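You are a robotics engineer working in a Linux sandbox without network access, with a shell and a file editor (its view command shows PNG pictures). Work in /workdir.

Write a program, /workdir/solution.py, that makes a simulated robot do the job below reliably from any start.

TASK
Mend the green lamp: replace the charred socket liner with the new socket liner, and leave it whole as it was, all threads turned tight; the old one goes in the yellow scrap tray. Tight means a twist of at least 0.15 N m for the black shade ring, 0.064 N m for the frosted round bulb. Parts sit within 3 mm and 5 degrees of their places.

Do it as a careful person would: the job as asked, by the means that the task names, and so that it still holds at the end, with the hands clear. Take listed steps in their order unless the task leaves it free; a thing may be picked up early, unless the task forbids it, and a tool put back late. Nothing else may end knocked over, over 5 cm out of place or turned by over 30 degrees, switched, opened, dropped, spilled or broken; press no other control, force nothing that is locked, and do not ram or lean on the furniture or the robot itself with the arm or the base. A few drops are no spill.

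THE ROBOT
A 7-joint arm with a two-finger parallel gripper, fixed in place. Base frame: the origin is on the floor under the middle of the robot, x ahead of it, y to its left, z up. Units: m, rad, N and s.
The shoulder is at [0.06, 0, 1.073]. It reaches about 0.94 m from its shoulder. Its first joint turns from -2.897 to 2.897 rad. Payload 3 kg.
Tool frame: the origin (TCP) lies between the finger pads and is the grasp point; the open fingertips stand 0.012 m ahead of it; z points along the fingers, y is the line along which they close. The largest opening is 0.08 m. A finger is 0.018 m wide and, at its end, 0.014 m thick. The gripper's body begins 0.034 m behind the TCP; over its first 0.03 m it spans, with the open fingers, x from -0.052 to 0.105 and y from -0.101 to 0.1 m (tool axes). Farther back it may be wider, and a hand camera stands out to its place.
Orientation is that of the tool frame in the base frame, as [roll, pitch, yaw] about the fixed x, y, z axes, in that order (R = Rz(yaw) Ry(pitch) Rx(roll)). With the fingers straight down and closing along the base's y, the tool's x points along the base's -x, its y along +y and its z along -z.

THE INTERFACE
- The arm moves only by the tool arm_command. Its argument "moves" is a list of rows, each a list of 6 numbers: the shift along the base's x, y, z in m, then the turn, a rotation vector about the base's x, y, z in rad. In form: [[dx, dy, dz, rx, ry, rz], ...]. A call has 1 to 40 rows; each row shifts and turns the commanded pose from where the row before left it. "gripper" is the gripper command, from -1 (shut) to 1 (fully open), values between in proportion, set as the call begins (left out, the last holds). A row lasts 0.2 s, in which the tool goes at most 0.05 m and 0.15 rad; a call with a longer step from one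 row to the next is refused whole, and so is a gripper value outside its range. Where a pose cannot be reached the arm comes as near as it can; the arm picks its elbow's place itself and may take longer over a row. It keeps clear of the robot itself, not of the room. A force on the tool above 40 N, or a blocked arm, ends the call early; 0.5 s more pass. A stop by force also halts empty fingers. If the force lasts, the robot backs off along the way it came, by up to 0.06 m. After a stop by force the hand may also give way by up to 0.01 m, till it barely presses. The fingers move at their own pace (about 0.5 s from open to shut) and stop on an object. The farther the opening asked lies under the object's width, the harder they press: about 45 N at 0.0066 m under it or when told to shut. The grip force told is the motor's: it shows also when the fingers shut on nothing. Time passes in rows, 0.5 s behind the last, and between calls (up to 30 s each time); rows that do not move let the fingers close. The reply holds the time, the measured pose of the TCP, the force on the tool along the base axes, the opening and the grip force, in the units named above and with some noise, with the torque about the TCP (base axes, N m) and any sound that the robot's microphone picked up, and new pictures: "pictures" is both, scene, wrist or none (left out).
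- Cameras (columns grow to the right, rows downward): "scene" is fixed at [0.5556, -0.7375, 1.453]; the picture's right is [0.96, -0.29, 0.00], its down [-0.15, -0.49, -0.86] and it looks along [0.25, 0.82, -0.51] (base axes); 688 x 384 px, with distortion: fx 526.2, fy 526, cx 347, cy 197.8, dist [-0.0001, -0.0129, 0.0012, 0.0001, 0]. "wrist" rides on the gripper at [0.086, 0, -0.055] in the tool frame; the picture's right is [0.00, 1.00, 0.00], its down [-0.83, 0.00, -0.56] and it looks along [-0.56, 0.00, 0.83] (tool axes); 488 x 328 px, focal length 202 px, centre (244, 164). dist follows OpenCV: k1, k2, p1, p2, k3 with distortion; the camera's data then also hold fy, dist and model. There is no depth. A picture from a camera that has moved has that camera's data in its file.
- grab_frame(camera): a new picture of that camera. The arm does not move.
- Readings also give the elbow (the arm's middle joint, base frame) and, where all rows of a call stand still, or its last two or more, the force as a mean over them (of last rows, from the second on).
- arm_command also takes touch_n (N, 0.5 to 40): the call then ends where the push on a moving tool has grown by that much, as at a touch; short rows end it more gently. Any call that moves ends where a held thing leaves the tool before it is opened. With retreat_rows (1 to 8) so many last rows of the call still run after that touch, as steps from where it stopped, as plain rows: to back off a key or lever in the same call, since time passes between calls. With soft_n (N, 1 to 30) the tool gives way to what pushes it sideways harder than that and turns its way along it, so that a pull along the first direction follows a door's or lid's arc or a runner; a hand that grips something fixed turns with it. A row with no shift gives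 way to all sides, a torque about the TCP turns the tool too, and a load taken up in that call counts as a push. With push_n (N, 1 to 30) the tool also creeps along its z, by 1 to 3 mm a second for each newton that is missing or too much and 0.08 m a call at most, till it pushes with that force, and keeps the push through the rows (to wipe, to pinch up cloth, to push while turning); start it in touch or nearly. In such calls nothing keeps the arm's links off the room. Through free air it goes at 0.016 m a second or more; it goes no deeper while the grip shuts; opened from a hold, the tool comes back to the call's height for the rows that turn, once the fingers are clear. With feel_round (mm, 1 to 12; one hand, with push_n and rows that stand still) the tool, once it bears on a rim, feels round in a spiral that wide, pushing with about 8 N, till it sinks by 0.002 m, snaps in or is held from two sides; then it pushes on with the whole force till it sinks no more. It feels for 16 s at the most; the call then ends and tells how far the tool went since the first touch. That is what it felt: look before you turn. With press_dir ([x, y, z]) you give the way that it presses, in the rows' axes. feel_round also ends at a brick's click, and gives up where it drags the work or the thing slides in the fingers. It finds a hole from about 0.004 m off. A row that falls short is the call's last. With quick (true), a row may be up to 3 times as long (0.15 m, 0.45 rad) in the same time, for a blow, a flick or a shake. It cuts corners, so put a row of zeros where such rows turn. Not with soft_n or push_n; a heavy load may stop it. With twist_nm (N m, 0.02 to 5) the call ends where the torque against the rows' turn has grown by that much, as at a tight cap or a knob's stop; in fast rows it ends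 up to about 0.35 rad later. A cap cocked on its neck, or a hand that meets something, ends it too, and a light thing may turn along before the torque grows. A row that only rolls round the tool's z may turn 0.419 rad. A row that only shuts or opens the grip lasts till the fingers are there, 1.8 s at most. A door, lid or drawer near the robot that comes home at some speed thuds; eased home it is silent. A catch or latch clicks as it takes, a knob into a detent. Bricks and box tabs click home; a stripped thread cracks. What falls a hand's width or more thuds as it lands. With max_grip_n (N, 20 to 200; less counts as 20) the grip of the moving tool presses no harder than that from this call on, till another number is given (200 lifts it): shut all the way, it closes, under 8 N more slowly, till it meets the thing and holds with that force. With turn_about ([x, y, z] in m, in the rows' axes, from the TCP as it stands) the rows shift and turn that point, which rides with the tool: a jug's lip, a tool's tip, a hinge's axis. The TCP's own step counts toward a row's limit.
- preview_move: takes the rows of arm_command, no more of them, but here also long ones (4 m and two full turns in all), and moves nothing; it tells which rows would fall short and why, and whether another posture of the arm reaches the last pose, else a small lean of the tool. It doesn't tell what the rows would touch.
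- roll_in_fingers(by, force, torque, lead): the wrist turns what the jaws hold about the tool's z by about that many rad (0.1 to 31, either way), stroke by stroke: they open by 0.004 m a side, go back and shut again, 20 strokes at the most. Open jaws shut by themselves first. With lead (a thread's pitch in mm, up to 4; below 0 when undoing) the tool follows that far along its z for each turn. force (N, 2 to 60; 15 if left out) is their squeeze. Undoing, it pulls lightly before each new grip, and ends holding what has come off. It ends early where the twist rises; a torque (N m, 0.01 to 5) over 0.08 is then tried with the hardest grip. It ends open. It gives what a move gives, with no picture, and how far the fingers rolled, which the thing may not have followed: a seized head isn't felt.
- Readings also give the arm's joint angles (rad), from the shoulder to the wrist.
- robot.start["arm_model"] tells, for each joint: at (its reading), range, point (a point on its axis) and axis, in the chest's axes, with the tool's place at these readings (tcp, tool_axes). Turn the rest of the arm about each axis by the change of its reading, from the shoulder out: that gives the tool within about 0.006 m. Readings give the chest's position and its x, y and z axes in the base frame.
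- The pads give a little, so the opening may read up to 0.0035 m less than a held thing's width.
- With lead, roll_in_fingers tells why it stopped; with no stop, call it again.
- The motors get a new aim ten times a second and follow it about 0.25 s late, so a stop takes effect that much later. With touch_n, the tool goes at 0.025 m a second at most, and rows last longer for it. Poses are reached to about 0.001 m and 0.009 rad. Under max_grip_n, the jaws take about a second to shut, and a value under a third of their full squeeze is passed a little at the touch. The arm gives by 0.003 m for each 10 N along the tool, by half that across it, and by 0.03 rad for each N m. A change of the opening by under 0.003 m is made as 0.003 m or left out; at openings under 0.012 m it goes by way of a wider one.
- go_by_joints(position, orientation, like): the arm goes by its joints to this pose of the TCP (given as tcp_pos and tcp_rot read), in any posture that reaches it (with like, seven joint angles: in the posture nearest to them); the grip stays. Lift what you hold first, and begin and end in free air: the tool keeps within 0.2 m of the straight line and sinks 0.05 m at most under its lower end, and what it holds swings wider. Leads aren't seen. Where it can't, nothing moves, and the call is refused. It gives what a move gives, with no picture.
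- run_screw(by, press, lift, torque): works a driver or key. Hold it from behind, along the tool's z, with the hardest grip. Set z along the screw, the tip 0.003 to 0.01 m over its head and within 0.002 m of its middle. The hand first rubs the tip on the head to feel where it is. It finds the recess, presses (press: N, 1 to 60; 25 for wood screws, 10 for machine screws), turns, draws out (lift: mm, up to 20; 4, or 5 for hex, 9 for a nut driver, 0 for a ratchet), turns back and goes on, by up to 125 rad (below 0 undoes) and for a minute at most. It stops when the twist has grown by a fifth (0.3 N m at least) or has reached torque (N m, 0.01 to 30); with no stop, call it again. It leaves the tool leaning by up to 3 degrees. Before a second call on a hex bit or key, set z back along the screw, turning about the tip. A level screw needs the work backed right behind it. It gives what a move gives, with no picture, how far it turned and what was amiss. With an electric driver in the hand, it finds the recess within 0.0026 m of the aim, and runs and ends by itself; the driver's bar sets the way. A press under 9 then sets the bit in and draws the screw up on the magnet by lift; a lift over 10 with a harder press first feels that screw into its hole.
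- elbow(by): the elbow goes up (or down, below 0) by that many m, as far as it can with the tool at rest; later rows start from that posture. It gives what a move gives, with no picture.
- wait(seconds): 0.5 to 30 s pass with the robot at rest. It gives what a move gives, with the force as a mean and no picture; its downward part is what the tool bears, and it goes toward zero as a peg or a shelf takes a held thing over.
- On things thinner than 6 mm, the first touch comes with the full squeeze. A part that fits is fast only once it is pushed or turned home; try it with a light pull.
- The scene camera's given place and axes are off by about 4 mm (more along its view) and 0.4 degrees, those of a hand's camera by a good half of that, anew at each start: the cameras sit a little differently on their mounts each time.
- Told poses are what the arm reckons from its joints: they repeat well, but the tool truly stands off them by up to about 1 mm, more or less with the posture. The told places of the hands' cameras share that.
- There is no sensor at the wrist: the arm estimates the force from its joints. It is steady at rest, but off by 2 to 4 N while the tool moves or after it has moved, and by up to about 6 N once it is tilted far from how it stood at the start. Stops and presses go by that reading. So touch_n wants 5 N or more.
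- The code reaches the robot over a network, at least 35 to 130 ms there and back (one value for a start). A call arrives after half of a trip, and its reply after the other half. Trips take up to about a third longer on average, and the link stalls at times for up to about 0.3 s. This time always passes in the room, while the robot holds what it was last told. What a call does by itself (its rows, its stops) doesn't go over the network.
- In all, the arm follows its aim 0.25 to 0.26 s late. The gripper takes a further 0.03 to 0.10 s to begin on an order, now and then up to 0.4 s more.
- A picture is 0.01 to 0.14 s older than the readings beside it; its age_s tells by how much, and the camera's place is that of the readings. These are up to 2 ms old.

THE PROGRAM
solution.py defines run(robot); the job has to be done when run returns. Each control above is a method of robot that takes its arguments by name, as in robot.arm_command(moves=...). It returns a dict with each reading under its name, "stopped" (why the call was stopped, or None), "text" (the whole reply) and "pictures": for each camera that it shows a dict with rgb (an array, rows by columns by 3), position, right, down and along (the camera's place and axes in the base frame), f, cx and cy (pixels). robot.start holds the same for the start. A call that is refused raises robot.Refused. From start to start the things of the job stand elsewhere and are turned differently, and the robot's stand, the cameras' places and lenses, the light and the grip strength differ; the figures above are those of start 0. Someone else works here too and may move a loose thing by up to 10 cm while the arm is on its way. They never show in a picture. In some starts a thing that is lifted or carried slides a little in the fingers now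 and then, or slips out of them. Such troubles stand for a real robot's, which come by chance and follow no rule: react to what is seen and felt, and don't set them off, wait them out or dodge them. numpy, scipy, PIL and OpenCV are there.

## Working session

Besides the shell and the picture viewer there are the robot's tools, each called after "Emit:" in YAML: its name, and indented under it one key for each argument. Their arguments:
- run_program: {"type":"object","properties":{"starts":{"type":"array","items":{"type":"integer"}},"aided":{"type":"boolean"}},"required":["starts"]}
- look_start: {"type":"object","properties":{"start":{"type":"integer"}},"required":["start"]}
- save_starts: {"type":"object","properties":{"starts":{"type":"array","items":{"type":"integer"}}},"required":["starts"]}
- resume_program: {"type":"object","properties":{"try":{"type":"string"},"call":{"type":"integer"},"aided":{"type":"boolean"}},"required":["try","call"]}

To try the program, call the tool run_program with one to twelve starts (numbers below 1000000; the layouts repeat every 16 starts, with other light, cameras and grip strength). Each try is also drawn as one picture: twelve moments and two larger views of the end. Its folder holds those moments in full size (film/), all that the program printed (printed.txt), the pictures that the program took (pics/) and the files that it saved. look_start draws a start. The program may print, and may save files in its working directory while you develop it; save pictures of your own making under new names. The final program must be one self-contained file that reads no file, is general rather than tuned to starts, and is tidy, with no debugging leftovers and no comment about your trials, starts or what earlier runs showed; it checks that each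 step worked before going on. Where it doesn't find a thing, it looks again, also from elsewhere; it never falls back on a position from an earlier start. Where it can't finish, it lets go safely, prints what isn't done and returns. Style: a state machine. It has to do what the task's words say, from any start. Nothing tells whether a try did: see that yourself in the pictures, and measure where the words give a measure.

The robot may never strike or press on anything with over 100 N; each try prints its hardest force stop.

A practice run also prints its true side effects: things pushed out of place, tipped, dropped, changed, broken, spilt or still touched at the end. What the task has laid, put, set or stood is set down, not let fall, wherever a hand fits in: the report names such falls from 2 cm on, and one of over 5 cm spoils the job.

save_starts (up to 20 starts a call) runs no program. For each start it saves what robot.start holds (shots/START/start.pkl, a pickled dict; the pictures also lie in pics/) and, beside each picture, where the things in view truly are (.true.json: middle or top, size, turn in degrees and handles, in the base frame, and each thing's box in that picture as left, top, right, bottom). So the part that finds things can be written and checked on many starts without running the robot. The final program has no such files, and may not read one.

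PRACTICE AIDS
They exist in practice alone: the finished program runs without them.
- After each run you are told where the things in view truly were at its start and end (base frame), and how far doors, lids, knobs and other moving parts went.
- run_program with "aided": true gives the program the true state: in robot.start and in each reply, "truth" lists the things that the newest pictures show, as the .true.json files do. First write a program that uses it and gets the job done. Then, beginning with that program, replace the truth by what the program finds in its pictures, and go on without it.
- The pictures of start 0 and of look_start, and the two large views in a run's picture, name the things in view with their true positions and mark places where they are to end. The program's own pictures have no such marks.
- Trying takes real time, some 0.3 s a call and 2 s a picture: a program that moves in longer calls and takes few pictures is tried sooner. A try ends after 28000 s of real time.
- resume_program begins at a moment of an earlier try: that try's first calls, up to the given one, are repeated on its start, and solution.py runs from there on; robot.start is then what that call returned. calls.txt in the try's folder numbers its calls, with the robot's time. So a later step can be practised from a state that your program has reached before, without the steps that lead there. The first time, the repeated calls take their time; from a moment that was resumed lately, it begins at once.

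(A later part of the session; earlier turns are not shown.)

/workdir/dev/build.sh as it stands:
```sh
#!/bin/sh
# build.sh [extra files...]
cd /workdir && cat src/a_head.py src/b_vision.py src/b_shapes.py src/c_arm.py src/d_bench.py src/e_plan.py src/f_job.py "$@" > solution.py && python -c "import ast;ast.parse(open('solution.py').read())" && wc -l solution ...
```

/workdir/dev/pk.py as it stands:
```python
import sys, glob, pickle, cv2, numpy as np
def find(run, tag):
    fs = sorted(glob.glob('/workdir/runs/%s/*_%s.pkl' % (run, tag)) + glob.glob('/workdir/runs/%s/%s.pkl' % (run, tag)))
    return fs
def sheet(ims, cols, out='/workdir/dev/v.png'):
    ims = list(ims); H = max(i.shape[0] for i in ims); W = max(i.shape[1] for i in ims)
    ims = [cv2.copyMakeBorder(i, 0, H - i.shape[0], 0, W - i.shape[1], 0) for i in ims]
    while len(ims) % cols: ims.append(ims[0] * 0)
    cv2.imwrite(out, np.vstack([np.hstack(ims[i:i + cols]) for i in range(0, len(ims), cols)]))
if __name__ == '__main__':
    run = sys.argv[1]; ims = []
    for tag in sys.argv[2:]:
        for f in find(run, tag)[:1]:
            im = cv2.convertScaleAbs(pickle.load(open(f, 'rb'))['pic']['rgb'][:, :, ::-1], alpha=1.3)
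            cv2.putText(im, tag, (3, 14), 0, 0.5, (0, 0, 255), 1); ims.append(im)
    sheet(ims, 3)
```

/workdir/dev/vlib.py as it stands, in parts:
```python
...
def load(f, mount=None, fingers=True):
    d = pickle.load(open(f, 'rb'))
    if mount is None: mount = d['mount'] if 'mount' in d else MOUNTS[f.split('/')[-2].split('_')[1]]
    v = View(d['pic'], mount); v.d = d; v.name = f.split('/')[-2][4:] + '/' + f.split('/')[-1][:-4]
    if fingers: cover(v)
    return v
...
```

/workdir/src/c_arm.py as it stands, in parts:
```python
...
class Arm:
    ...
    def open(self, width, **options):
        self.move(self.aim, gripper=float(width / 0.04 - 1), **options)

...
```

```bash
cd /workdir && cat dev/hook.py && cat dev/ed.py && cat dev/v14.py | head -80 && sh dev/build.sh dev/hook.py && ls runs | tail -5
```

```text
# ---- dev hook
import pickle, traceback, time as _time
_run = run
_KEYS = dict(base='base', dome='dome', bulb='bulb', shade='shell', old='charred', new='new')
_U = np.array([1, -1, 0]) / 2 ** .5; _V = np.array([1, 1, 0]) / 2 ** .5
def run(robot):
    log = open('log.txt', 'w'); T = {}; S = dict(n=0, state='', job=None, t=0.0, pic=None, now=[], worst={})
    def say(*a): print('%5.0f' % S['t'], *a, file=log, flush=True)
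    S['say'] = say; globals()['_S'] = S
    def take(r):
        S['now'] = []
        for t in r.get('truth') or []:
            if 'centre' in t and 'size' in t: T[t['name']] = t; S['now'].append(t['name'])
    class Proxy:
        start = robot.start; Refused = robot.Refused
        def __getattr__(s, name):
            f = getattr(robot, name)
            def call(**k):
                if 'before_call' in globals(): before_call(S, robot, name, k)
                r = f(**k); S['t'] = r.get('time', S['t']); S['calls'] = S.get('calls', 0) + 1
                if name == 'grab_frame': take(r); S['pic'] = r['pictures'].get('wrist')
                elif r.get('stopped') or 'heard' in r['text'] or name != 'arm_command' or (len(k['moves']) == 3 and not any(k['moves'][1])):
                    say('      #%d' % S['calls'], name[:4], r['tcp_pos'], r['tcp_rot'][2], 'w', r['gripper_width'], 'F', r['ft_force'], 'Mz', r['moment'][2], (r['stopped'] or '')[:64], *[l for l in r['text'].split('\n') if l.startswith(('heard', 'fingers'))])
                return r
            return call
    def wrap_method(cls, name, after):
        f = getattr(cls, name)
        def g(s, *a, **k):
            r = f(s, *a, **k); after(s, r, *a, **k); return r
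        setattr(cls, name, g)
    def true_foot(key):
        for n, t in T.items():
            if key in n and n in S['now']: return np.array([t['centre'][0], t['centre'][1], t['foot_top_z'][0]]), t['tilt']
        return None, None
    def looked(job, view):
        S['n'] += 1; S['job'] = job; b = job.bench
        bel = {t.name: (t.place.foot, t.place.axis, t.seated, t.lost) for t in b.things if t.place} if b else {}
        pickle.dump(dict(pic=S['pic'], truth=dict(T), now=S['now'], at=job.arm.at, w=job.arm.width, tag=S['state'], mount=job.mount, beliefs=bel, held=b and b.held and b.held.name), open('%02d_%s.pkl' % (S['n'], S['state']), 'wb'))
        say('  look %02d #%d' % (S['n'], S['calls']), np.round(job.arm.at, 3).tolist(), 'w', job.arm.width, *(['grip', np.round(b.grip.foot * 1000, 1), np.round(b.grip.axis, 3)] if b and b.held else []))
    def reviewed(job, view, main):
        out = []
        for a, k in _KEYS.items():
            th = getattr(job.bench, a); p, tilt = true_foot(k)
            if p is not None and th.place and (th is main or th is job.bench.held or a == 'base'): out.append('%s %s%s' % (a, np.round((th.place.foot - p) * 1000, 1).tolist(), ' tilt %d' % tilt if tilt else ''))
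        say('    review', main and main.name, '| err', *out)
    wrap_method(Job, 'look', looked); wrap_method(Job, 'review', reviewed)
    _match = Bench.match
    def match(s, thing, view, guess, *a, **k):
        p, sup = _match(s, thing, view, guess, *a, **k)
        if sup < 0.65 or np.linalg.norm(p.foot - guess.foot) > 0.0025: say('      match', thing.name, '%.2f' % sup, np.round((p.foot - guess.foot) * 1000, 1), 'lean %.3f' % p.lean)
        return p, sup
    Bench.match = match
    _search = Job.search
    def search(s, thing, view):
        old = thing.place and thing.place.foot.round(3); say('  SEARCH', thing.name, old); _search(s, thing, view)
        say('  found', thing.place.foot.round(3)); print('t=%.0f %s searched %s: %s -> %s lean %.2f' % (S['t'], S['state'], thing.name, old, thing.place.foot.round(3), thing.place.lean))
    Job.search = search
    for st in State:
        def make(st, f):
            def g(job):
                S['state'] = st.name.lower(); say(st.name, '#%d' % S.get('calls', 0))
                try: r = f(job)
                except Setback as e: say('  SETBACK', e); print('t=%.0f' % S['t'], end=' '); raise
                if st is State.SURVEY:
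                    L = job.bench.base.place.foot; say('  mount', np.round(job.mount * 1000, 1), 'lamp', L.round(4), *['| %s %s' % (t.name, np.round([(t.place.foot - L) @ _U, (t.place.foot - L) @ _V, t.place.foot[2]], 3)) for t in job.bench.things[5:] if t.place])
                return r
            setattr(Job, st.name.lower(), g)
        make(st, getattr(Job, st.name.lower()))
    try: _run(Proxy())
    except Exception: print(traceback.format_exc()); say(traceback.format_exc())
    print('t=%.0f calls %d pics %d' % (S['t'], S.get('calls', 0), S['n']))
def sub(path, old, new, count=1):
    path = '/workdir/' + path; s = open(path).read(); assert s.count(old) >= 1, (path, old); open(path, 'w').write(s.replace(old, new, count))
def between(path, a, b, new):
    path = '/workdir/' + path; s = open(path).read(); i = s.index(a); j = s.index(b, i); open(path, 'w').write(s[:i] + new + s[j:])
H, V, S, A, B, P, J = ('src/%s.py' % n for n in ('a_head', 'b_vision', 'b_shapes', 'c_arm', 'd_bench', 'e_plan', 'f_job'))
from vlib import *
import json
class FakeRobot:
    def __init__(s, n): s.start = pickle.load(open('/workdir/shots/%d/start.pkl' % n, 'rb'))
B0 = true_bench('021_start0'); L0 = B0.base.place.foot.copy()
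import copy
def layout(n, shift=(0,0)):
    T = json.load(open('/workdir/shots/%d/pics/000_scene.true.json' % (n))); T = T if isinstance(T, list) else T.get('things', T)
    g = lambda k: [np.array(t['centre']) for t in T if k in t['name'] and 'centre' in t][0]
    L = g('dome') * FLAT + 0.751 * UP; B = true_bench('021_start0'); d = L - L0
    for t in B.things:
        if t.place: t.place = Place(t.place.foot + d); t.lost = False
    B.new.place = Place(g('new') - 0.017 * UP + shift[0]*U + shift[1]*V); B.new.lost = False
    B.board = copy.copy(B.board); B.board.middle = B.board.middle + d; B.clutter = B.clutter + d
    B.clutter = B.clutter[apart(B.clutter, L + -0.155 * U + 0.037 * V) > 0.03]
    return B, L
def simulate(n, shift=(0,0)):
    arm = Arm(FakeRobot(n)); B, L = layout(n, shift); P = Planner(arm, B); arm.aim = pose(L + 0.25 * UP, arm.bearing(L))
    print(n, 'r=%.3f bearing %.2f' % (apart(L, arm.shoulder), arm.bearing(L)), 'liner', uv(B.new.place.foot, L).round())
    def gap(part, h):
        pts = carried(hand_points(part.opening), h); pts = np.vstack([pts + dz * UP for dz in (0, .02, .04)])
        return min(B.gaps(pts, part) + B.wall_gaps(pts)) * 1000
    def move(part, target, lean=0.0, seated=False):
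        t0 = time.time(); tg = target(); h = P.grip(part, tg, lean, part.tilt); g1 = gap(part, h); t1 = time.time()
        arm.aim = raised(h, HOVER); B.pick_up(part, part.place.seen_from(h), h); tg = target()
        e = P.release(part, tg, lean); g2 = gap(part, e); w = P.way(raised(e, HOVER), part.width); B.release(e); part.seated = seated; arm.aim = raised(e, HOVER)
        print('   %-6s' % part.name[:6], 'to', uv(tg.foot, L).round()[:2], 'pick', np.array([h[3] - arm.bearing(h), h[4], h[5]]), 'gap %.0f slack %.0f' % (g1, arm.slack(h) * 1000), '| put', np.array([e[3] - arm.bearing(e), e[4], e[5]]), 'gap %.0f slack %.0f' % (g2, arm.slack(e) * 1000), 'spin %.2f' % wrap(part.spin), 'top %.0f' % ((max(x[2] for x in w) - .751) * 1000), 't %.1f %.1f' % (t1 - t0, time.time() - t1))
    try:
        move(B.dome, lambda: P.parking(B.dome))
        move(B.bulb, lambda: Place(B.block.place.foot), 0.04)
        move(B.shade, lambda: P.parking(B.shade))
        print('      gaps liner-dome %.0f liner-shade %.0f dome-shade %.0f' % tuple(1000 * x for x in (apart(B.new.place.foot, B.dome.place.foot) - .076, apart(B.new.place.foot, B.shade.place.foot) - .076, apart(B.shade.place.foot, B.dome.place.foot) - .124)))
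        move(B.old, lambda: Place(B.tray.place.along(0.004)), 0.5)
        for p in (B.new, B.shade, B.bulb, B.dome): move(p, lambda: B.seat(p), seated=True)
    except Setback as e: print('   SETBACK', e)
if __name__ == '__main__':
    for n in map(int, sys.argv[1:]): simulate(n)
1329 solution.py
044_start34
045_start34
046_start6
047_start11
047_start7
```

Emit:
run_program:
  starts: [52,53,57,58,59,61,62,63]
  aided: true

```text
start 52: the program ran to its end; ended at 479 s after 193 calls; force stops 0; side effects: none; picture: runs/048_start52/film.png
truly, at the start (base frame, m): new socket liner middle [0.504, 0.606, 0.768], turned -11.0 degrees; green enamel shade middle [0.636, 0.509, 0.831], turned -45.0 degrees; opal lamp dome middle [0.636, 0.509, 0.886], turned -45.0 degrees; yellow scrap tray top [0.783, 0.348, 0.755], turned 45.0 degrees
truly, at the end (base frame, m): green enamel shade middle [0.636, 0.51, 0.831], turned -48.0 degrees; opal lamp dome middle [0.636, 0.51, 0.886], turned -48.0 degrees; charred socket liner middle [0.783, 0.349, 0.772], turned -45.0 degrees; yellow scrap tray top [0.784, 0.348, 0.755], turned 45.0 degrees; green lamp base middle [0.636, 0.51, 0.795], turned -46.0 degrees; yellow scrap tray middle [0.784, 0.348, 0.762], turned -45.0 degrees; brown lamp plug middle [0.781, 0.495, 0.758], turned 45.0 degrees; lamp repair board middle [0.682, 0.569, 0.754], turned -45.0 degrees; brown lamp cord middle [0.826, 0.477, 0.754]
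t=256 Trying to fit the new liner: the new liner does not come to rest where it should
The lamp is mended, and the charred liner is in the scrap tray.
t=479 calls 193 pics 43

start 53: the program ran to its end; ended at 453 s after 183 calls; force stops 0; side effects: none; picture: runs/048_start53/film.png
truly, at the start (base frame, m): new socket liner middle [0.51, 0.595, 0.768], turned -80.0 degrees; green enamel shade middle [0.672, 0.474, 0.831], turned -45.0 degrees; opal lamp dome middle [0.672, 0.474, 0.886], turned -45.0 degrees; brass socket shell middle [0.672, 0.474, 0.825], turned -45.0 degrees; yellow scrap tray top [0.819, 0.312, 0.755], turned 45.0 degrees
truly, at the end (base frame, m): green enamel shade middle [0.672, 0.474, 0.831], turned -56.0 degrees; opal lamp dome middle [0.672, 0.473, 0.886], turned -45.0 degrees; brass socket shell middle [0.672, 0.474, 0.825], turned -56.0 degrees; charred socket liner middle [0.818, 0.313, 0.772], turned -44.0 degrees; yellow scrap tray top [0.819, 0.312, 0.755], turned 45.0 degrees; green lamp base middle [0.672, 0.474, 0.795], turned -46.0 degrees; yellow scrap tray middle [0.819, 0.312, 0.762], turned -45.0 degrees; brown lamp plug middle [0.816, 0.459, 0.758], turned 45.0 degrees; lamp repair board middle [0.718, 0.534, 0.754], turned -45.0 degrees; brown lamp cord middle [0.862, 0.442, 0.754]
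The lamp is mended, and the charred liner is in the scrap tray.
t=453 calls 183 pics 42

start 57: the program ran to its end; ended at 468 s after 183 calls; force stops 0; side effects: none; picture: runs/048_start57/film.png
truly, at the start (base frame, m): new socket liner middle [0.462, 0.572, 0.768], turned 55.0 degrees; green enamel shade middle [0.636, 0.438, 0.831], turned -45.0 degrees; opal lamp dome middle [0.636, 0.438, 0.886], turned -45.0 degrees; yellow scrap tray top [0.783, 0.277, 0.755], turned 45.0 degrees
truly, at the end (base frame, m): green enamel shade middle [0.636, 0.439, 0.831], turned -58.0 degrees; opal lamp dome middle [0.637, 0.439, 0.886], turned -45.0 degrees; charred socket liner middle [0.782, 0.277, 0.772], turned -44.0 degrees; yellow scrap tray top [0.784, 0.277, 0.755], turned 45.0 degrees; green lamp base middle [0.636, 0.439, 0.795], turned -47.0 degrees; yellow scrap tray middle [0.784, 0.277, 0.762], turned -45.0 degrees; brown lamp plug middle [0.781, 0.424, 0.758], turned 45.0 degrees; lamp repair board middle [0.682, 0.499, 0.754], turned -45.0 degrees; brown lamp cord middle [0.827, 0.407, 0.754]
The lamp is mended, and the charred liner is in the scrap tray.
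t=468 calls 183 pics 42

start 58: the program ran to its end; ended at 458 s after 186 calls; force stops 0; side effects: none; picture: runs/048_start58/film.png
truly, at the start (base frame, m): new socket liner middle [0.5, 0.568, 0.768], turned -107.0 degrees; green enamel shade middle [0.601, 0.403, 0.831], turned -45.0 degrees; opal lamp dome middle [0.601, 0.403, 0.886], turned -45.0 degrees; yellow scrap tray top [0.748, 0.242, 0.755], turned 45.0 degrees; green lamp base middle [0.601, 0.403, 0.795], turned -45.0 degrees
truly, at the end (base frame, m): green enamel shade middle [0.601, 0.403, 0.831], turned -59.0 degrees; opal lamp dome middle [0.601, 0.404, 0.886], turned -41.0 degrees; charred socket liner middle [0.749, 0.241, 0.772], turned -43.0 degrees; yellow scrap tray top [0.748, 0.242, 0.755], turned 45.0 degrees; green lamp base middle [0.601, 0.403, 0.795], turned -50.0 degrees; yellow scrap tray middle [0.748, 0.242, 0.762], turned -45.0 degrees; brown lamp plug middle [0.746, 0.389, 0.758], turned 45.0 degrees; lamp repair board middle [0.647, 0.463, 0.754], turned -45.0 degrees; brown lamp cord middle [0.792, 0.37, 0.754]
The lamp is mended, and the charred liner is in the scrap tray.
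t=458 calls 186 pics 42

start 59: the program ran to its end; ended at 1130 s after 386 calls; force stops 0; side effects: none; picture: runs/048_start59/film.png
truly, at the start (base frame, m): new socket liner middle [0.564, 0.558, 0.768], turned 57.0 degrees; green enamel shade middle [0.707, 0.438, 0.831], turned -45.0 degrees; opal lamp dome middle [0.707, 0.438, 0.886], turned -45.0 degrees; yellow scrap tray top [0.854, 0.277, 0.755], turned 45.0 degrees
truly, at the end (base frame, m): new socket liner middle [0.564, 0.558, 0.768], turned 57.0 degrees; green enamel shade middle [0.625, 0.495, 0.78], turned -45.0 degrees; opal lamp dome middle [0.687, 0.589, 0.798], turned -45.0 degrees; brass socket shell middle [0.626, 0.496, 0.774], turned -45.0 degrees; black shade ring middle [0.626, 0.496, 0.776], turned -45.0 degrees; frosted round bulb middle [0.77, 0.339, 0.789], turned 135.0 degrees; charred socket liner middle [0.707, 0.438, 0.822], turned -45.0 degrees; yellow scrap tray top [0.854, 0.277, 0.755], turned 45.0 degrees; green lamp base middle [0.707, 0.438, 0.795], turned -45.0 degrees; lamp repair board middle [0.753, 0.498, 0.754], turned -45.0 degrees
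t=192 Trying to pull the shell off, with shade and ring: a move was stopped: stopped in row 6: the held thing left the tool; the commanded pose is now the measured one
t=226 shade_off searched shade: [0.594 0.521 0.862] -> [0.624 0.496 0.746] lean 0.00
t=275 shade_off searched shade: [0.624 0.496 0.746] -> [0.622 0.494 0.748] lean 0.00
t=321 shade_off searched shade: [0.622 0.494 0.748] -> [0.622 0.494 0.749] lean 0.00
t=380 shade_off searched shade: [0.622 0.494 0.749] -> [0.622 0.494 0.75 ] lean 0.00
t=422 shade_off searched shade: [0.622 0.494 0.75 ] -> [0.622 0.494 0.749] lean 0.00
t=422 Trying to pull the shell off, with shade and ring: things keep moving
t=469 shade_off searched shade: [0.622 0.494 0.749] -> [0.622 0.495 0.749] lean 0.00
t=513 shade_off searched shade: [0.622 0.495 0.749] -> [0.622 0.494 0.749] lean 0.00
t=554 shade_off searched shade: [0.622 0.494 0.749] -> [0.622 0.494 0.749] lean 0.00
t=602 shade_off searched shade: [0.622 0.494 0.749] -> [0.624 0.496 0.748] lean 0.00
t=602 Trying to pull the shell off, with shade and ring: things keep moving
t=651 shade_off searched shade: [0.624 0.496 0.748] -> [0.623 0.494 0.749] lean 0.00
t=696 shade_off searched shade: [0.623 0.494 0.749] -> [0.622 0.494 0.75 ] lean 0.00
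t=757 shade_off searched shade: [0.622 0.494 0.75 ] -> [0.622 0.494 0.75 ] lean 0.00
t=807 shade_off searched shade: [0.622 0.494 0.75 ] -> [0.625 0.496 0.747] lean 0.00
t=807 Trying to pull the shell off, with shade and ring: things keep moving
t=875 Trying to pull the shell off, with shade and ring: the shade is nowhere to be seen
t=920 shade_off searched shade: [0.625 0.496 0.747] -> [0.624 0.496 0.749] lean 0.00
t=972 shade_off searched shade: [0.624 0.496 0.749] -> [0.624 0.496 0.748] lean 0.00
t=1036 shade_off searched shade: [0.624 0.496 0.748] -> [0.623 0.494 0.749] lean 0.00
t=1078 shade_off searched shade: [0.623 0.494 0.749] -> [0.622 0.494 0.75 ] lean 0.00
t=1123 shade_off searched shade: [0.622 0.494 0.75 ] -> [0.622 0.495 0.749] lean 0.00
t=1123 Trying to pull the shell off, with shade and ring: things keep moving
Not done: pull the shell off, with shade and ring; put the charred liner in the scrap tray; fit the new liner; put the shell back, with shade and ring; press the shell home and tighten the ring; screw the bulb in tight; put the dome back; check the lamp and the tray
t=1130 calls 386 pics 166

start 61: the program ran to its end; ended at 485 s after 186 calls; force stops 0; side effects: none; picture: runs/048_start61/film.png
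truly, at the start (base frame, m): new socket liner middle [0.449, 0.504, 0.768], turned 28.0 degrees; green enamel shade middle [0.601, 0.403, 0.831], turned -45.0 degrees; opal lamp dome middle [0.601, 0.403, 0.886], turned -45.0 degrees; yellow scrap tray top [0.748, 0.242, 0.755], turned 45.0 degrees
truly, at the end (base frame, m): green enamel shade middle [0.601, 0.403, 0.831], turned -54.0 degrees; opal lamp dome middle [0.601, 0.403, 0.886], turned -45.0 degrees; charred socket liner middle [0.748, 0.242, 0.772], turned -43.0 degrees; yellow scrap tray top [0.748, 0.242, 0.755], turned 45.0 degrees; green lamp base middle [0.601, 0.403, 0.795], turned -45.0 degrees; yellow scrap tray middle [0.748, 0.242, 0.762], turned -45.0 degrees; brown lamp plug middle [0.746, 0.389, 0.758], turned 45.0 degrees; lamp repair board middle [0.647, 0.463, 0.754], turned -45.0 degrees; brown lamp cord middle [0.791, 0.371, 0.754]
The lamp is mended, and the charred liner is in the scrap tray.
t=485 calls 186 pics 42

start 62: the program ran to its end; ended at 450 s after 186 calls; force stops 0; side effects: none; picture: runs/048_start62/film.png
truly, at the start (base frame, m): new socket liner middle [0.615, 0.56, 0.768], turned -141.0 degrees; green enamel shade middle [0.672, 0.474, 0.831], turned -45.0 degrees; opal lamp dome middle [0.672, 0.474, 0.886], turned -45.0 degrees; yellow scrap tray top [0.819, 0.312, 0.755], turned 45.0 degrees
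truly, at the end (base frame, m): green enamel shade middle [0.672, 0.474, 0.831], turned -50.0 degrees; opal lamp dome middle [0.672, 0.474, 0.886], turned -45.0 degrees; charred socket liner middle [0.819, 0.312, 0.772], turned -52.0 degrees; yellow scrap tray top [0.819, 0.312, 0.755], turned 45.0 degrees; green lamp base middle [0.672, 0.474, 0.795], turned -48.0 degrees; yellow scrap tray middle [0.819, 0.312, 0.762], turned -45.0 degrees; brown lamp plug middle [0.816, 0.459, 0.758], turned 45.0 degrees; lamp repair board middle [0.718, 0.534, 0.754], turned -45.0 degrees; brown lamp cord middle [0.863, 0.441, 0.754]
The lamp is mended, and the charred liner is in the scrap tray.
t=450 calls 186 pics 42

start 63: the program ran to its end; ended at 453 s after 190 calls; force stops 0; side effects: none; picture: runs/048_start63/film.png
truly, at the start (base frame, m): new socket liner middle [0.506, 0.619, 0.768], turned -64.0 degrees; green enamel shade middle [0.637, 0.509, 0.831], turned -45.0 degrees; opal lamp dome middle [0.637, 0.509, 0.886], turned -45.0 degrees; yellow scrap tray top [0.784, 0.348, 0.755], turned 45.0 degrees; green lamp base middle [0.637, 0.509, 0.795], turned -45.0 degrees
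truly, at the end (base frame, m): green enamel shade middle [0.637, 0.509, 0.831], turned -60.0 degrees; opal lamp dome middle [0.637, 0.509, 0.886], turned -45.0 degrees; charred socket liner middle [0.782, 0.348, 0.772], turned -45.0 degrees; yellow scrap tray top [0.784, 0.348, 0.755], turned 45.0 degrees; green lamp base middle [0.637, 0.509, 0.795], turned -49.0 degrees; yellow scrap tray middle [0.784, 0.348, 0.762], turned -45.0 degrees; brown lamp plug middle [0.781, 0.494, 0.758], turned 45.0 degrees; lamp repair board middle [0.682, 0.569, 0.754], turned -45.0 degrees; brown lamp cord middle [0.828, 0.476, 0.754]
The lamp is mended, and the charred liner is in the scrap tray.
t=453 calls 190 pics 42
```

```bash
cd /workdir/runs/048_start59 && ls | head -50 && awk '/SHADE_OFF/{f=1} f' log.txt | head -90
```

```text
01_survey.pkl
02_survey.pkl
03_survey.pkl
04_survey.pkl
05_survey.pkl
06_survey.pkl
07_survey.pkl
08_dome_off.pkl
09_dome_off.pkl
100_shade_off.pkl
101_shade_off.pkl
102_shade_off.pkl
103_shade_off.pkl
104_shade_off.pkl
105_shade_off.pkl
106_shade_off.pkl
107_shade_off.pkl
108_shade_off.pkl
109_shade_off.pkl
10_dome_off.pkl
110_shade_off.pkl
111_shade_off.pkl
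112_shade_off.pkl
113_shade_off.pkl
114_shade_off.pkl
115_shade_off.pkl
116_shade_off.pkl
117_shade_off.pkl
118_shade_off.pkl
119_shade_off.pkl
11_dome_off.pkl
120_shade_off.pkl
121_shade_off.pkl
122_shade_off.pkl
123_shade_off.pkl
124_shade_off.pkl
125_shade_off.pkl
126_shade_off.pkl
127_shade_off.pkl
128_shade_off.pkl
129_shade_off.pkl
12_bulb_out.pkl
130_shade_off.pkl
131_shade_off.pkl
132_shade_off.pkl
133_shade_off.pkl
134_shade_off.pkl
135_shade_off.pkl
136_shade_off.pkl
137_shade_off.pkl
  171 SHADE_OFF #48
  174   look 16 #50 [0.706, 0.439, 0.889, 1.051, -0.0, -0.004] w 0.0616
  174     review shade | err base [-0.1, 0.7, -1.3] shade [-0.1, 0.7, -1.3]
  179       #52 arm_ [0.7066, 0.4384, 0.8326] -2.089 w 0.0584 F [0.0, 0.9, -0.8] Mz 0.05 stopped in row 14: the force on the tool changed by as much as w
  180       #53 arm_ [0.7067, 0.4383, 0.8321] -2.089 w 0.0584 F [-0.7, -0.4, 0.1] Mz 0.04 stopped in row 3: the force on the tool changed by as much as wa
  186       #57 arm_ [0.7063, 0.4387, 0.8354] -2.089 w 0.0476 F [-0.1, -0.8, -2.3] Mz 0.14  heard: pop
  187   look 17 #59 [0.706, 0.439, 0.891, 1.053, -0.0, 0.004] w 0.0476 grip [-0.4 -0.1 29. ] [ 0.    -0.006 -1.   ]
  187     review None | err base [-0.1, 0.7, -1.3] shade [-0.5, 0.4, -1.2]
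  192       #60 arm_ [0.5941, 0.5205, 0.8912] -2.093 w 0.0 F [1.1, 0.7, -0.8] Mz 0.12 stopped in row 6: the held thing left the tool; the commanded po
  192   SETBACK a move was stopped: stopped in row 6: the held thing left the tool; the commanded pose is now the measured one
  194       #61 wait [0.594, 0.5206, 0.8913] -2.093 w 0.0 F [1.0, 0.0, -0.8] Mz 0.09 
  196   look 18 #64 [0.594, 0.52, 0.947, 1.049, 0.002, 0.002] w 0.012
  196   SEARCH shade [0.594 0.521 0.862]
  196       match shade 0.15 [-0.4  1.4 -7.1] lean 0.003
  204   look 19 #66 [0.524, 0.526, 1.04, 0.784, -0.0, -0.002] w 0.012
  204       match shade 0.15 [  3.6  -1.  -10.2] lean 0.002
  210   look 20 #68 [0.652, 0.399, 1.039, 0.784, -0.0, 0.0] w 0.012
  210       match shade 0.11 [-0.6 -1.6  0.2] lean 0.000
  215   look 21 #70 [0.779, 0.272, 1.039, 0.784, -0.0, 0.0] w 0.012
  215       match shade 0.15 [ 1.1 -0.6 -3.3] lean 0.002
  222   look 22 #72 [0.773, 0.31, 1.04, -0.718, -0.0, 0.0] w 0.012
  222       match shade 0.15 [  0.   -0.3 -10. ] lean 0.000
  226   look 23 #74 [0.697, 0.452, 1.039, -0.716, 0.002, -0.001] w 0.012
  226       match shade 0.15 [ 0.8 -1.  -1.2] lean 0.001
  226   found [0.624 0.496 0.746]
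  226 SHADE_OFF #74
  237   look 24 #77 [0.625, 0.496, 0.831, 1.831, 0.103, 0.002] w 0.06
  237       match shade 0.24 [ 1.3  1.3 -0.8] lean 0.017
  237   SEARCH shade [0.624 0.496 0.746]
  237       match shade 0.12 [  0.3  -0.5 -11.7] lean 0.004
  248   look 25 #79 [0.696, 0.452, 1.039, 2.286, 0.007, 0.004] w 0.06
  248       match shade 0.18 [ -0.4  -0.3 -16.2] lean 0.002
  253   look 26 #81 [0.772, 0.31, 1.039, 2.287, 0.005, 0.004] w 0.06
  253       match shade 0.16 [-1.4  0.3 -5.3] lean 0.002
  259   look 27 #83 [0.779, 0.274, 1.039, 0.788, 0.003, 0.005] w 0.06
  259       match shade 0.18 [ 1.5  2.1 -5.9] lean 0.004
  264   look 28 #85 [0.651, 0.401, 1.039, 0.789, 0.003, 0.004] w 0.06
  264       match shade 0.10 [ 0.9 -0.3 -2.3] lean 0.001
  270   look 29 #87 [0.524, 0.528, 1.039, 0.789, 0.003, 0.004] w 0.06
  270       match shade 0.16 [ 2.9  2.3 -9.7] lean 0.001
  275   look 30 #89 [0.58, 0.583, 1.039, 2.29, 0.005, 0.002] w 0.06
  275       match shade 0.00 [0. 0. 0.] lean 0.000
  275   found [0.622 0.494 0.748]
  275     review shade | err base [-0.1, 0.7, -1.3] shade [-3.6, -1.7, -0.6] tilt 12
  281   look 31 #91 [0.622, 0.494, 0.832, 1.835, 0.101, 0.004] w 0.06
  281       match shade 0.27 [1.3 1.4 0.4] lean 0.014
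  281   SEARCH shade [0.622 0.494 0.748]
  281       match shade 0.10 [ 0.3 -0.8 -7.3] lean 0.002
  291   look 32 #93 [0.696, 0.452, 1.039, 2.288, 0.004, 0.006] w 0.06
  291       match shade 0.17 [ -0.2  -0.  -16.4] lean 0.002
  295   look 33 #95 [0.773, 0.31, 1.039, 2.287, 0.004, 0.006] w 0.06
  295       match shade 0.17 [-2.6  3.4 -7.2] lean 0.001
  302   look 34 #97 [0.778, 0.274, 1.039, 0.788, -0.0, 0.004] w 0.06
  302       match shade 0.16 [ 0.7  4.8 -7.7] lean 0.001
  309   look 35 #100 [0.652, 0.399, 1.039, 0.789, -0.0, 0.002] w 0.06
  309       match shade 0.13 [ 0.1 -0.1 -3.4] lean 0.001
  314   look 36 #102 [0.524, 0.527, 1.039, 0.789, -0.0, 0.002] w 0.06
  314       match shade 0.12 [  4.4   1.8 -11.6] lean 0.003
  321   look 37 #104 [0.582, 0.582, 1.04, 2.283, 0.004, 0.002] w 0.06
  321       match shade 0.00 [0. 0. 0.] lean 0.000
  321   found [0.622 0.494 0.749]
  321     review shade | err base [-0.1, 0.7, -1.3] shade [-3.8, -2.1, 0.3] tilt 12
  327   look 38 #106 [0.622, 0.494, 0.834, 1.831, 0.103, 0.002] w 0.06
  327       match shade 0.26 [ 1.3  1.9 -0.3] lean 0.008
  327   SEARCH shade [0.622 0.494 0.749]
  327       match shade 0.14 [-0.5 -0.2  9.9] lean 0.003
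  336   look 39 #108 [0.697, 0.452, 1.039, 2.287, -0.0, 0.004] w 0.06
  336       match shade 0.17 [ -0.6  -0.3 -17.2] lean 0.002
  341   look 40 #110 [0.772, 0.31, 1.039, 2.287, 0.001, 0.004] w 0.06
  341       match shade 0.17 [-1.4  0.1 13. ] lean 0.001
  346   look 41 #112 [0.779, 0.272, 1.04, 0.78, 0.002, 0.006] w 0.06
  346       match shade 0.17 [ 2.6  1.1 -4.4] lean 0.002
  352   look 42 #114 [0.651, 0.4, 1.039, 0.784, 0.002, 0.006] w 0.06
  352       match shade 0.11 [ 1.8 -0.2 -5.4] lean 0.000
  357   look 43 #116 [0.524, 0.528, 1.039, 0.784, 0.002, 0.006] w 0.06
  357       match shade 0.14 [  5.1   1.3 -11. ] lean 0.002
  364   look 44 #119 [0.582, 0.582, 1.04, -0.714, -0.0, 0.004] w 0.06
  364       match shade 0.23 [ 1.9  1.4 -8.4] lean 0.000
  369   look 45 #121 [0.697, 0.452, 1.04, -0.714, -0.002, 0.002] w 0.06
  369       match shade 0.15 [ 1.1 -0.4 -0.3] lean 0.001
  373   look 46 #123 [0.774, 0.309, 1.04, -0.714, -0.002, 0.004] w 0.06
  373       match shade 0.17 [ -3.7  -0.8 -10.5] lean 0.000
  380   look 47 #125 [0.581, 0.583, 1.04, 2.281, 0.002, -0.002] w 0.06
  380       match shade 0.00 [0. 0. 0.] lean 0.000
  380   found [0.622 0.494 0.75 ]
  380     review shade | err base [-0.1, 0.7, -1.3] shade [-3.7, -1.9, 0.5] tilt 12
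  387   look 48 #128 [0.623, 0.494, 0.834, 1.833, 0.103, 0.002] w 0.06
  387       match shade 0.24 [ 1.4  1.5 -0.3] lean 0.008
  387   SEARCH shade [0.622 0.494 0.75 ]
  387       match shade 0.17 [ 0.   0.1 12.1] lean 0.003
```

```bash
cd /workdir/runs/048_start52 && awk '/NEW_LINER_IN/{f=1} /SHADE_ON/{f=0} f' log.txt | head -90
```

```text
  233 NEW_LINER_IN #82
  238   look 24 #84 [0.505, 0.607, 0.827, 0.002, -0.0, 0.002] w 0.0395
  238     review new liner | err base [0.8, 0.3, -0.8] new [0.6, -0.1, -0.3]
  247   look 25 #89 [0.504, 0.607, 0.827, 0.002, -0.0, 0.002] w 0.0274 grip [-1.2  0.3 21.8] [ 0.001  0.007 -1.   ]
  247     review None | err base [0.8, 0.3, -0.8] new [1.5, 0.0, -0.8]
  250   look 26 #91 [0.635, 0.51, 0.88, 0.002, -0.0, 0.002] w 0.0274 grip [-1.2  0.4 21.7] [ 0.001  0.008 -1.   ]
  250     review lamp | err base [0.7, 0.1, -0.8] new [1.6, -0.6, -1.5]
  255       #93 arm_ [0.6354, 0.5097, 0.8581] -3.14 w 0.0274 F [-0.2, -0.1, 1.0] Mz -0.08 stopped in row 7: the force on the tool changed by as much as wa
  256       #94 arm_ [0.6353, 0.5096, 0.858] -3.14 w 0.0274 F [-0.9, -0.4, 2.2] Mz -0.08 stopped in row 3: the force on the tool changed by as much as wa
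  256   SETBACK the new liner does not come to rest where it should
  258       #95 wait [0.6353, 0.5096, 0.858] -3.14 w 0.0274 F [-0.7, -0.1, 1.5] Mz -0.08 
  259 NEW_LINER_IN #96
  261   look 27 #98 [0.635, 0.509, 0.88, 0.002, -0.0, 0.002] w 0.0274 grip [-1.2  0.1 21.9] [ 0.001  0.009 -1.   ]
  261     review lamp | err base [0.6, -0.1, -0.8] new [1.5, 0.1, -1.4]
  266       #100 arm_ [0.6357, 0.5087, 0.8256] -3.14 w 0.0277 F [-0.4, 0.3, 1.8] Mz -0.07 stopped in row 14: the force on the tool changed by as much as w
  268       #101 arm_ [0.6357, 0.5087, 0.8256] -3.14 w 0.0277 F [-0.5, 0.4, 1.5] Mz -0.07 stopped in row 3: the force on the tool changed by as much as wa
  270   look 28 #104 [0.635, 0.509, 0.88, 0.002, -0.0, 0.002] w 0.0397
  270     review new liner | err base [0.6, -0.1, -0.8] new [-0.1, 0.1, -0.4]
```

View /workdir/runs/048_start59/film.png

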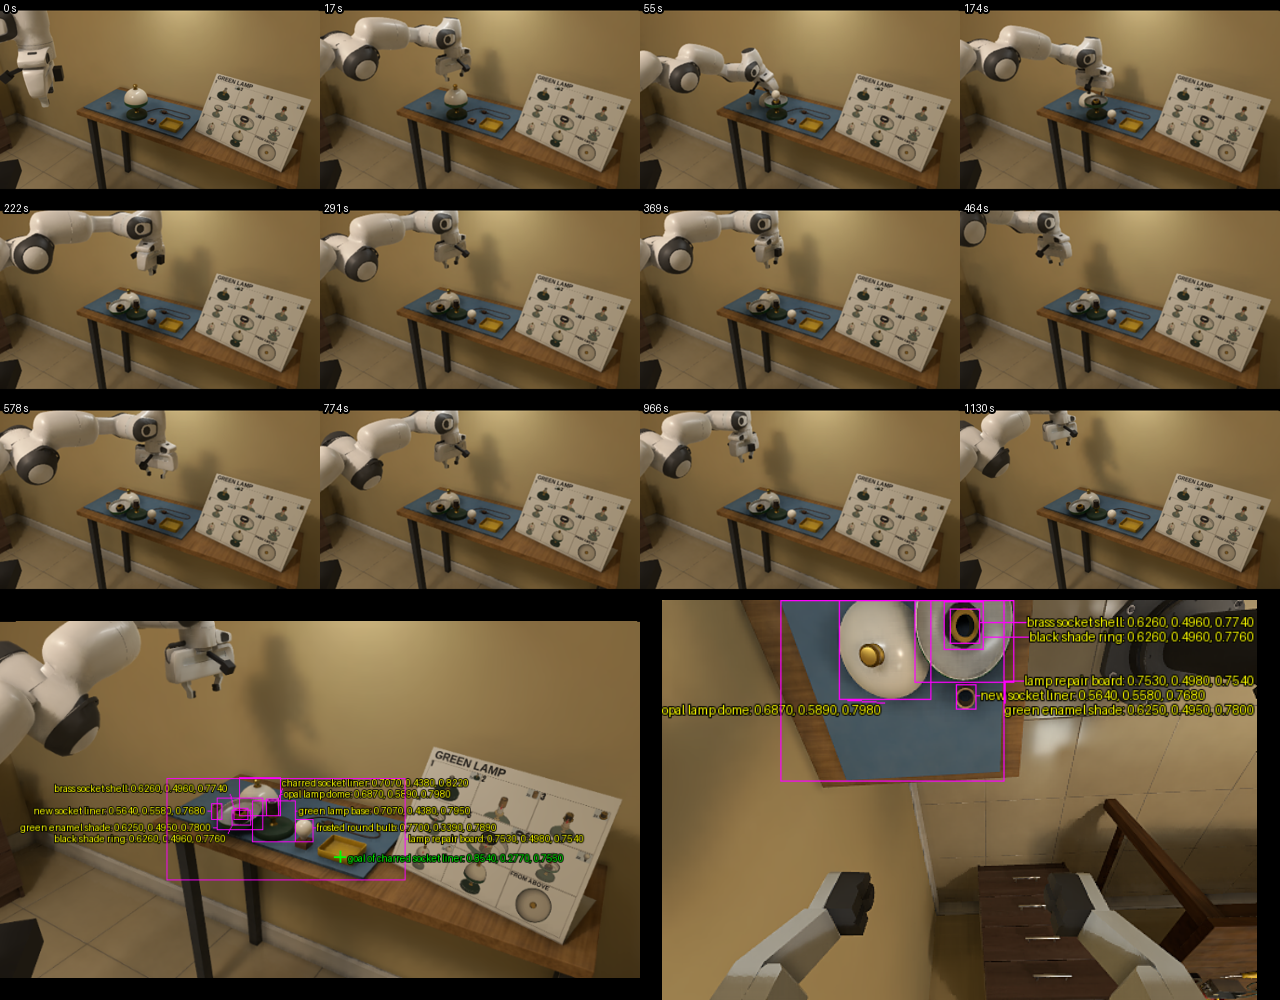

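```bash
cd /workdir && grep -H "review lamp" runs/048_*/log.txt runs/038_*/log.txt | grep -E "new|shade|bulb" | sed 's/runs.//; s/.log.txt: *//' | cut -c1-140; cat dev/vlib.py; cat dev/v17.py; cat dev/fault.py; cat dev/dbg.py dev/mk2.sh
```

```text
048_start52250     review lamp | err base [0.7, 0.1, -0.8] new [1.6, -0.6, -1.5]
048_start52261     review lamp | err base [0.6, -0.1, -0.8] new [1.5, 0.1, -1.4]
048_start52290     review lamp | err base [0.6, -0.1, -0.8] shade [0.9, 0.1, -1.3]
048_start52361     review lamp | err base [0.4, -0.8, -0.8] bulb [0.2, -0.3, -1.5]
048_start53247     review lamp | err base [-0.4, -0.3, -1.0] new [-0.4, 0.5, -0.7]
048_start53276     review lamp | err base [-0.4, -0.3, -1.0] shade [-0.2, 0.5, -1.2]
048_start53343     review lamp | err base [-0.4, 0.5, -1.0] bulb [-0.6, -0.4, -1.2]
048_start57247     review lamp | err base [0.7, 0.3, -0.8] new [0.9, 0.2, -1.0]
048_start57278     review lamp | err base [0.7, 0.3, -0.8] shade [0.3, 0.2, -1.1]
048_start57356     review lamp | err base [0.6, 0.4, -0.8] bulb [-0.1, -0.2, -0.7]
048_start58246     review lamp | err base [-0.5, -1.2, -0.9] new [0.1, -0.4, -1.0]
048_start58277     review lamp | err base [-0.5, -1.2, -0.9] shade [0.5, -1.0, -1.1]
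048_start58347     review lamp | err base [-0.0, -0.6, -0.9] bulb [-0.1, -0.9, -1.3]
048_start61240     review lamp | err base [0.9, -0.4, 0.0] new [2.5, -0.6, -0.8]
048_start61270     review lamp | err base [0.9, -0.4, 0.0] shade [1.5, -0.1, -0.3]
048_start61353     review lamp | err base [0.7, 0.3, 0.0] bulb [-1.5, -1.1, -1.9]
048_start62243     review lamp | err base [0.3, -0.7, 0.1] new [0.6, 0.3, 0.3] tilt 1
048_start62271     review lamp | err base [0.3, -0.7, 0.1] shade [0.5, 0.3, 0.7]
048_start62336     review lamp | err base [0.1, -0.4, 0.1] bulb [-0.4, -0.3, -0.0]
048_start63238     review lamp | err base [-0.5, 0.4, -0.4] new [0.5, 0.4, -1.1]
048_start63266     review lamp | err base [-0.5, 0.4, -0.4] shade [-0.2, 0.7, -0.6]
048_start63336     review lamp | err base [-0.5, 0.3, -0.4] bulb [-1.3, 0.9, 0.4] tilt 2
038_start40237     review lamp | err base [-0.6, 0.1, -1.4] new [-0.2, 0.5, -2.3]
038_start40266     review lamp | err base [-0.6, 0.1, -1.4] shade [-0.4, 0.2, -1.3]
038_start40330     review lamp | err base [-0.3, 1.2, -1.4] bulb [-1.1, 0.6, -1.0]
038_start44233     review lamp | err base [0.0, -0.4, 0.4] new [0.7, 0.4, 0.3] tilt 1
038_start44262     review lamp | err base [0.0, -0.4, 0.4] shade [0.7, 0.2, 0.3]
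038_start44339     review lamp | err base [-0.1, -0.0, 0.4] bulb [-0.4, -0.7, 1.0]
import sys, os, glob, pickle, time
sys.path.insert(0, '/workdir/dev')
from pk import find, sheet
for f in ('a_head', 'b_vision', 'b_shapes', 'c_arm', 'd_bench', 'e_plan', 'f_job'):
    if os.path.exists('/workdir/src/%s.py' % f): exec(compile(open('/workdir/src/%s.py' % f).read(), f, 'exec'))
np.set_printoptions(suppress=True, linewidth=170, precision=2)
MOUNTS = pickle.load(open('/workdir/dev/mounts.pkl', 'rb'))
RUNS = ['020_start1', '021_start0', '021_start2', '021_start3', '021_start5', '021_start8', '021_start12', '021_start4', '021_start15']
U = np.array([1, -1, 0]) / 2 ** .5; V = np.array([1, 1, 0]) / 2 ** .5
def cover(v):
    for side in (1, -1): v.cover(carried((FINGER_OUTLINE + [0, v.d['w'] / 2, 0]) * [1, side, 1], v.d['at']))
def load(f, mount=None, fingers=True):
    d = pickle.load(open(f, 'rb'))
    if mount is None: mount = d['mount'] if 'mount' in d else MOUNTS[f.split('/')[-2].split('_')[1]]
    v = View(d['pic'], mount); v.d = d; v.name = f.split('/')[-2][4:] + '/' + f.split('/')[-1][:-4]
    if fingers: cover(v)
    return v
def tr(v, k): return [t for n, t in v.d['truth'].items() if k in n][0]
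def foot(v, k):
    t = tr(v, k); return np.array([t['centre'][0], t['centre'][1], t['foot_top_z'][0]])
def draw(v, items, size=480, pad=12, gain=1.4):
    E = [s.edges(p, v, 3.5) for s, p in items]
    px = np.vstack([v.project(e[0])[0] for e in E if len(e[0])] or [np.array([[0, 0], [488, 328.]])])
    lo, hi = px.min(0) - pad, px.max(0) + pad; k = size / (hi - lo).max()
    M = np.array([[k, 0, -lo[0] * k], [0, k, -lo[1] * k]])
    im = cv2.warpAffine(cv2.convertScaleAbs(v.d['pic']['rgb'][:, :, ::-1], alpha=gain), M, (size, int((hi - lo)[1] * k)), flags=cv2.INTER_CUBIC)
    for e in E:
        if not len(e[0]): continue
        m, s = edge_misses(v, e, 1.5)
        for p, mm, ss in zip(v.project(e[0])[0], m, s):
            cv2.circle(im, tuple(np.round((p - lo) * k * 16).astype(int).tolist()), 20, (0, 255, 0) if ss > 5 and abs(mm) < .8 else (0, 0, 255), -1, cv2.LINE_AA, 4)
    cv2.putText(im, v.name, (3, 14), 0, 0.45, (255, 255, 0), 1); return im
def uv(p, L): return np.array([(p - L) @ U, (p - L) @ V, p[2] - 0.751]) * 1000
KEYS = dict(base='base', dome='dome', bulb='bulb', shade='shell', old='charred', new='new')
def true_bench(run, cache={}):
    if run not in cache:
        views = [load(f) for f in find(run, 'over') + find(run, 'cal') + find(run, 'calt')]
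        cache[run] = Place(foot(views[1], 'dome')), views
    B = Bench(*cache[run]); L = B.base.place.foot
    B.block.place = Place(L + 0.115 * U - 0.025 * V); B.tray.place = Place(L + 0.218 * U - 0.01 * V)
    return B
def sync(B, v):
    for a, k in KEYS.items():
        try: getattr(B, a).place = Place(foot(v, k))
        except IndexError: pass
    try:
        s = tr(v, 'shade'); B.shade.place = Place([s['centre'][0], s['centre'][1], s['foot_top_z'][1] - 0.0407])
    except IndexError: pass
    B.base.place = Place(np.r_[B.base.place.foot[:2], 0.751])
    for t in B.things:
        if t.seat is not None and t.place: t.seated = apart(t.place.foot, B.base.place.foot) < 0.004 and abs(t.place.foot[2] - 0.751 - t.seat) < 0.004
HELD = dict(dome='dome', dome2='dome', bulb='bulb', bulb2='bulb', unit='shade', unit2='shade', old='old', new='new', tray='old')
def held_in(B, v):
    tag = v.d['tag']; a, _, b = tag.partition('_')
    if b in ('up', 'there', 'turned', 'low') or tag == 'tray_hover': return getattr(B, HELD[a])
from vlib import *
def bench_for(v):
    views = [load(f) for f in sorted(glob.glob('/workdir/runs/%s/0[1-7]_survey.pkl' % SRC[v.name.split('_')[-0].split('/')[0][-2:]]))]
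    return views
def mk(run):
    views = [load(f) for f in sorted(glob.glob('/workdir/runs/%s/*_survey.pkl' % run))]
    B = Bench(Place(foot(views[2], 'dome')), views); L = B.base.place.foot
    B.block.place = Place(L + 0.115 * U - 0.025 * V); B.tray.place = Place(L + 0.218 * U - 0.01 * V); return B
if __name__ == '__main__':
  for src, runs in (('039_start34', ['044_start34', '045_start34']), ('038_start40', ['043_start40'])):
    B = mk(src)
    for run in runs:
        for f in sorted(glob.glob('/workdir/runs/%s/*.pkl' % run)):
            v = load(f)
            if v.d['tag'] not in ('perched', 'charred', 'new', 'bare'): continue
            sync(B, v)
            for t in B.things: t.lost = False
            print(v.name, end=' ')
            for part in dict(perched=[B.old], charred=[B.old], new=[B.new], bare=[B.old, B.new])[v.d['tag']]:
                part.lost = True; t0 = time.time(); B.find_on_lamp(part, v)
            print('%.1fs' % (time.time() - t0))

# ---- dev faults: emulated slips and moved things
import json
_F = json.load(open('/workdir/dev/faults.json')); _done = Counter()
def _truth(robot, key):
    r = robot.grab_frame(camera='wrist'); r2 = robot.grab_frame(camera='scene')
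    ts = [t for t in (r.get('truth') or []) + (r2.get('truth') or []) if key in t['name'] and 'size' in t and 'centre' in t]
    return (np.array(ts[0]['centre']), ts[0]['tilt']) if ts else (None, None)
_pick = Bench.pick_up; _skip = []
def _pick_up(bench, part, grip, hand):
    _pick(bench, part, grip, hand)
    job, state = _S['job'], _S['state']; a = job.arm
    todo = _F.get('drops', {}).get(state, [])
    import inspect
    if _done[state] >= len(todo) or any(f.function == 'feel_for' for f in inspect.stack(0)): return
    kind, *arg = todo[_done[state]]; _done[state] += 1
    key = {v: k for k, v in dict(dome='dome', bulb='bulb', shell='shade', charred='charred liner', new='new liner').items()}[part.name]
    rng = np.random.default_rng(int(abs(job.start[0]) * 1e5) + len(state) + _done[state]); h = a.aim.copy(); w = a.width; L = bench.base.place.foot
    P0, _ = _truth(job.robot, key); op = (w + 0.008) / 0.04 - 1
    if kind == 'drop':
        dz = rng.uniform(*arg); off = rng.normal(0, 0.0005, 2)
        a.move(raised(h, dz / 2), raised(h, dz) + np.r_[off, 0, 0, 0, 0], step=0.015, rest=0)
        a.move(raised(h, dz + 0.02), step=0.015, gripper=op); a.move(raised(a.aim, 0.01), rest=8)
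    elif kind == 'perch':
        a.go(raised(h, 0.055), step=0.015); g = job.planner.release(part, bench.seat(part), 0.0); job.travel(raised(g, 0.055))
        top = bench.seat(part, 0.034).foot; g2 = g.copy(); g2[4] += 0.27; g2[:3] = top - frame(g2) @ bench.grip.foot
        a.go(raised(g2, 0.01)); a.lower(g2[2] - 0.011, 5); a.move(a.aim, gripper=op); a.move(raised(a.aim, 0.04), rest=4)
    elif kind == 'topple':
        a.go(raised(h, 0.055), step=0.015); Q = L + arg[0] * _U + arg[1] * _V if arg else h[:3] * FLAT + L[2] * UP
        yaw = a.bearing(Q) + rng.uniform(-1, 1); job.travel(pose(Q + 0.15 * UP, yaw)); a.go(pose(Q + (0.095 if key != 'bulb' else 0.085) * UP, yaw, 0.9 if key != 'bulb' else 0.8))
        a.move(a.aim, gripper=op); a.move(pose(Q + 0.15 * UP, yaw), rest=12)
    P, tilt = _truth(job.robot, key); d = None if P is None else P - P0
    msg = 'FAULT %s %s moved %s tilt %s' % (state, kind, d if d is None else np.round(d * 1000), tilt); print(msg); _S['say'](msg, '#%d' % _S['calls'])
    a.shut(part.force); job.taken_from = h
    raise Setback('emulated slip')
Bench.pick_up = _pick_up
_hover = Job.hover
def _hover2(job, plan, thing, opening=None):
    state = _S['state']; tag = '%s:%s' % (state, thing and thing.name)
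    if tag in _F.get('moved', []) and not _done[tag]:
        _done[tag] += 1; rng = np.random.default_rng(int(abs(job.start[0]) * 1e5) + len(tag))
        d = heading(rng.uniform(0, 6.3)) * rng.uniform(0.02, 0.1); job.bench.settle(thing, Place((job.bench.base if thing.seated else thing).place.foot + d))
        print('MOVED', tag, d.round(3)); _S['say']('MOVED', tag, d.round(3))
    return _hover(job, plan, thing, opening)
Job.hover = _hover2

import pickle
U = np.array([1, -1, 0]) / 2 ** .5; V = np.array([1, 1, 0]) / 2 ** .5
class Dbg(Arm):
    def __init__(s, robot):
        s.T = {}; s.n = 0; s.quiet = False
        if 'arm_model' not in robot.start:
            st = pickle.load(open('/workdir/shots/0/start.pkl', 'rb')); robot.start['arm_model'] = st['arm_model']
        super().__init__(robot)
    def take(s, r):
        for t in r.get('truth') or []:
            if 'centre' in t and 'size' in t: s.T[t['name']] = t
    def tr(s, k): return [t for n, t in s.T.items() if k in n][0]
    def P(s, k): return np.array(s.tr(k)['centre'])
    def show(s, tag, *ks, save=False):
        if ks or save:
            r = s.robot.grab_frame(camera='wrist'); s.take(r)
            if save:
                pickle.dump({'pic': r['pictures']['wrist'], 'truth': dict(s.T), 'at': s.at, 'w': s.width, 'tag': tag}, open('%s.pkl' % tag, 'wb'))
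                cv2.imwrite('%s.png' % tag, r['pictures']['wrist']['rgb'][:, :, ::-1])
        print('%-8s t=%.1f' % (tag, s.reply['time']), np.round(s.at, 4).tolist(), 'F', s.force.tolist(), 'w', s.width, s.stopped[:50], s.heard, *['| %s %s y%s t%s' % (k, s.P(k).tolist(), s.tr(k)['yaw'], s.tr(k)['tilt']) for k in ks]); s.heard = ''
    def wait(s, t=0.6): s.read(s.robot.wait(seconds=t))
#!/bin/sh
cd /workdir && cat src/a_head.py src/c_arm.py dev/dbg.py $1 > solution.py && python -c "import ast;ast.parse(open('solution.py').read())"
```

```bash
cd /workdir && python - <<'E'
import pickle, numpy as np, cv2
ims=[]
for n in ('18','19','20','23','24','30'):
    d=pickle.load(open('runs/048_start59/%s_shade_off.pkl'%n,'rb')); ims.append(d['pic']['rgb'])
    if n=='24': print([ (k,v) for k,v in d['truth'].items() if 'sh' in k])
cv2.imwrite('dev/v.png', np.vstack([np.hstack(ims[:3]),np.hstack(ims[3:])])[...,::-1])
E
```

```text
[('green enamel shade', {'name': 'green enamel shade', 'centre': [0.625, 0.495, 0.78], 'size': [0.126, 0.126, 0.028], 'yaw': -45.0, 'tilt': 12, 'foot_top_z': [0.751, 0.809]}), ('brass socket shell', {'name': 'brass socket shell', 'centre': [0.626, 0.496, 0.774], 'size': [0.046, 0.046, 0.039], 'yaw': -45.0, 'tilt': 12, 'foot_top_z': [0.749, 0.798]}), ('black shade ring', {'name': 'black shade ring', 'centre': [0.626, 0.496, 0.776], 'size': [0.05, 0.05, 0.013], 'yaw': -45.0, 'tilt': 12, 'foot_top_z': [0.763, 0.788]})]
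```

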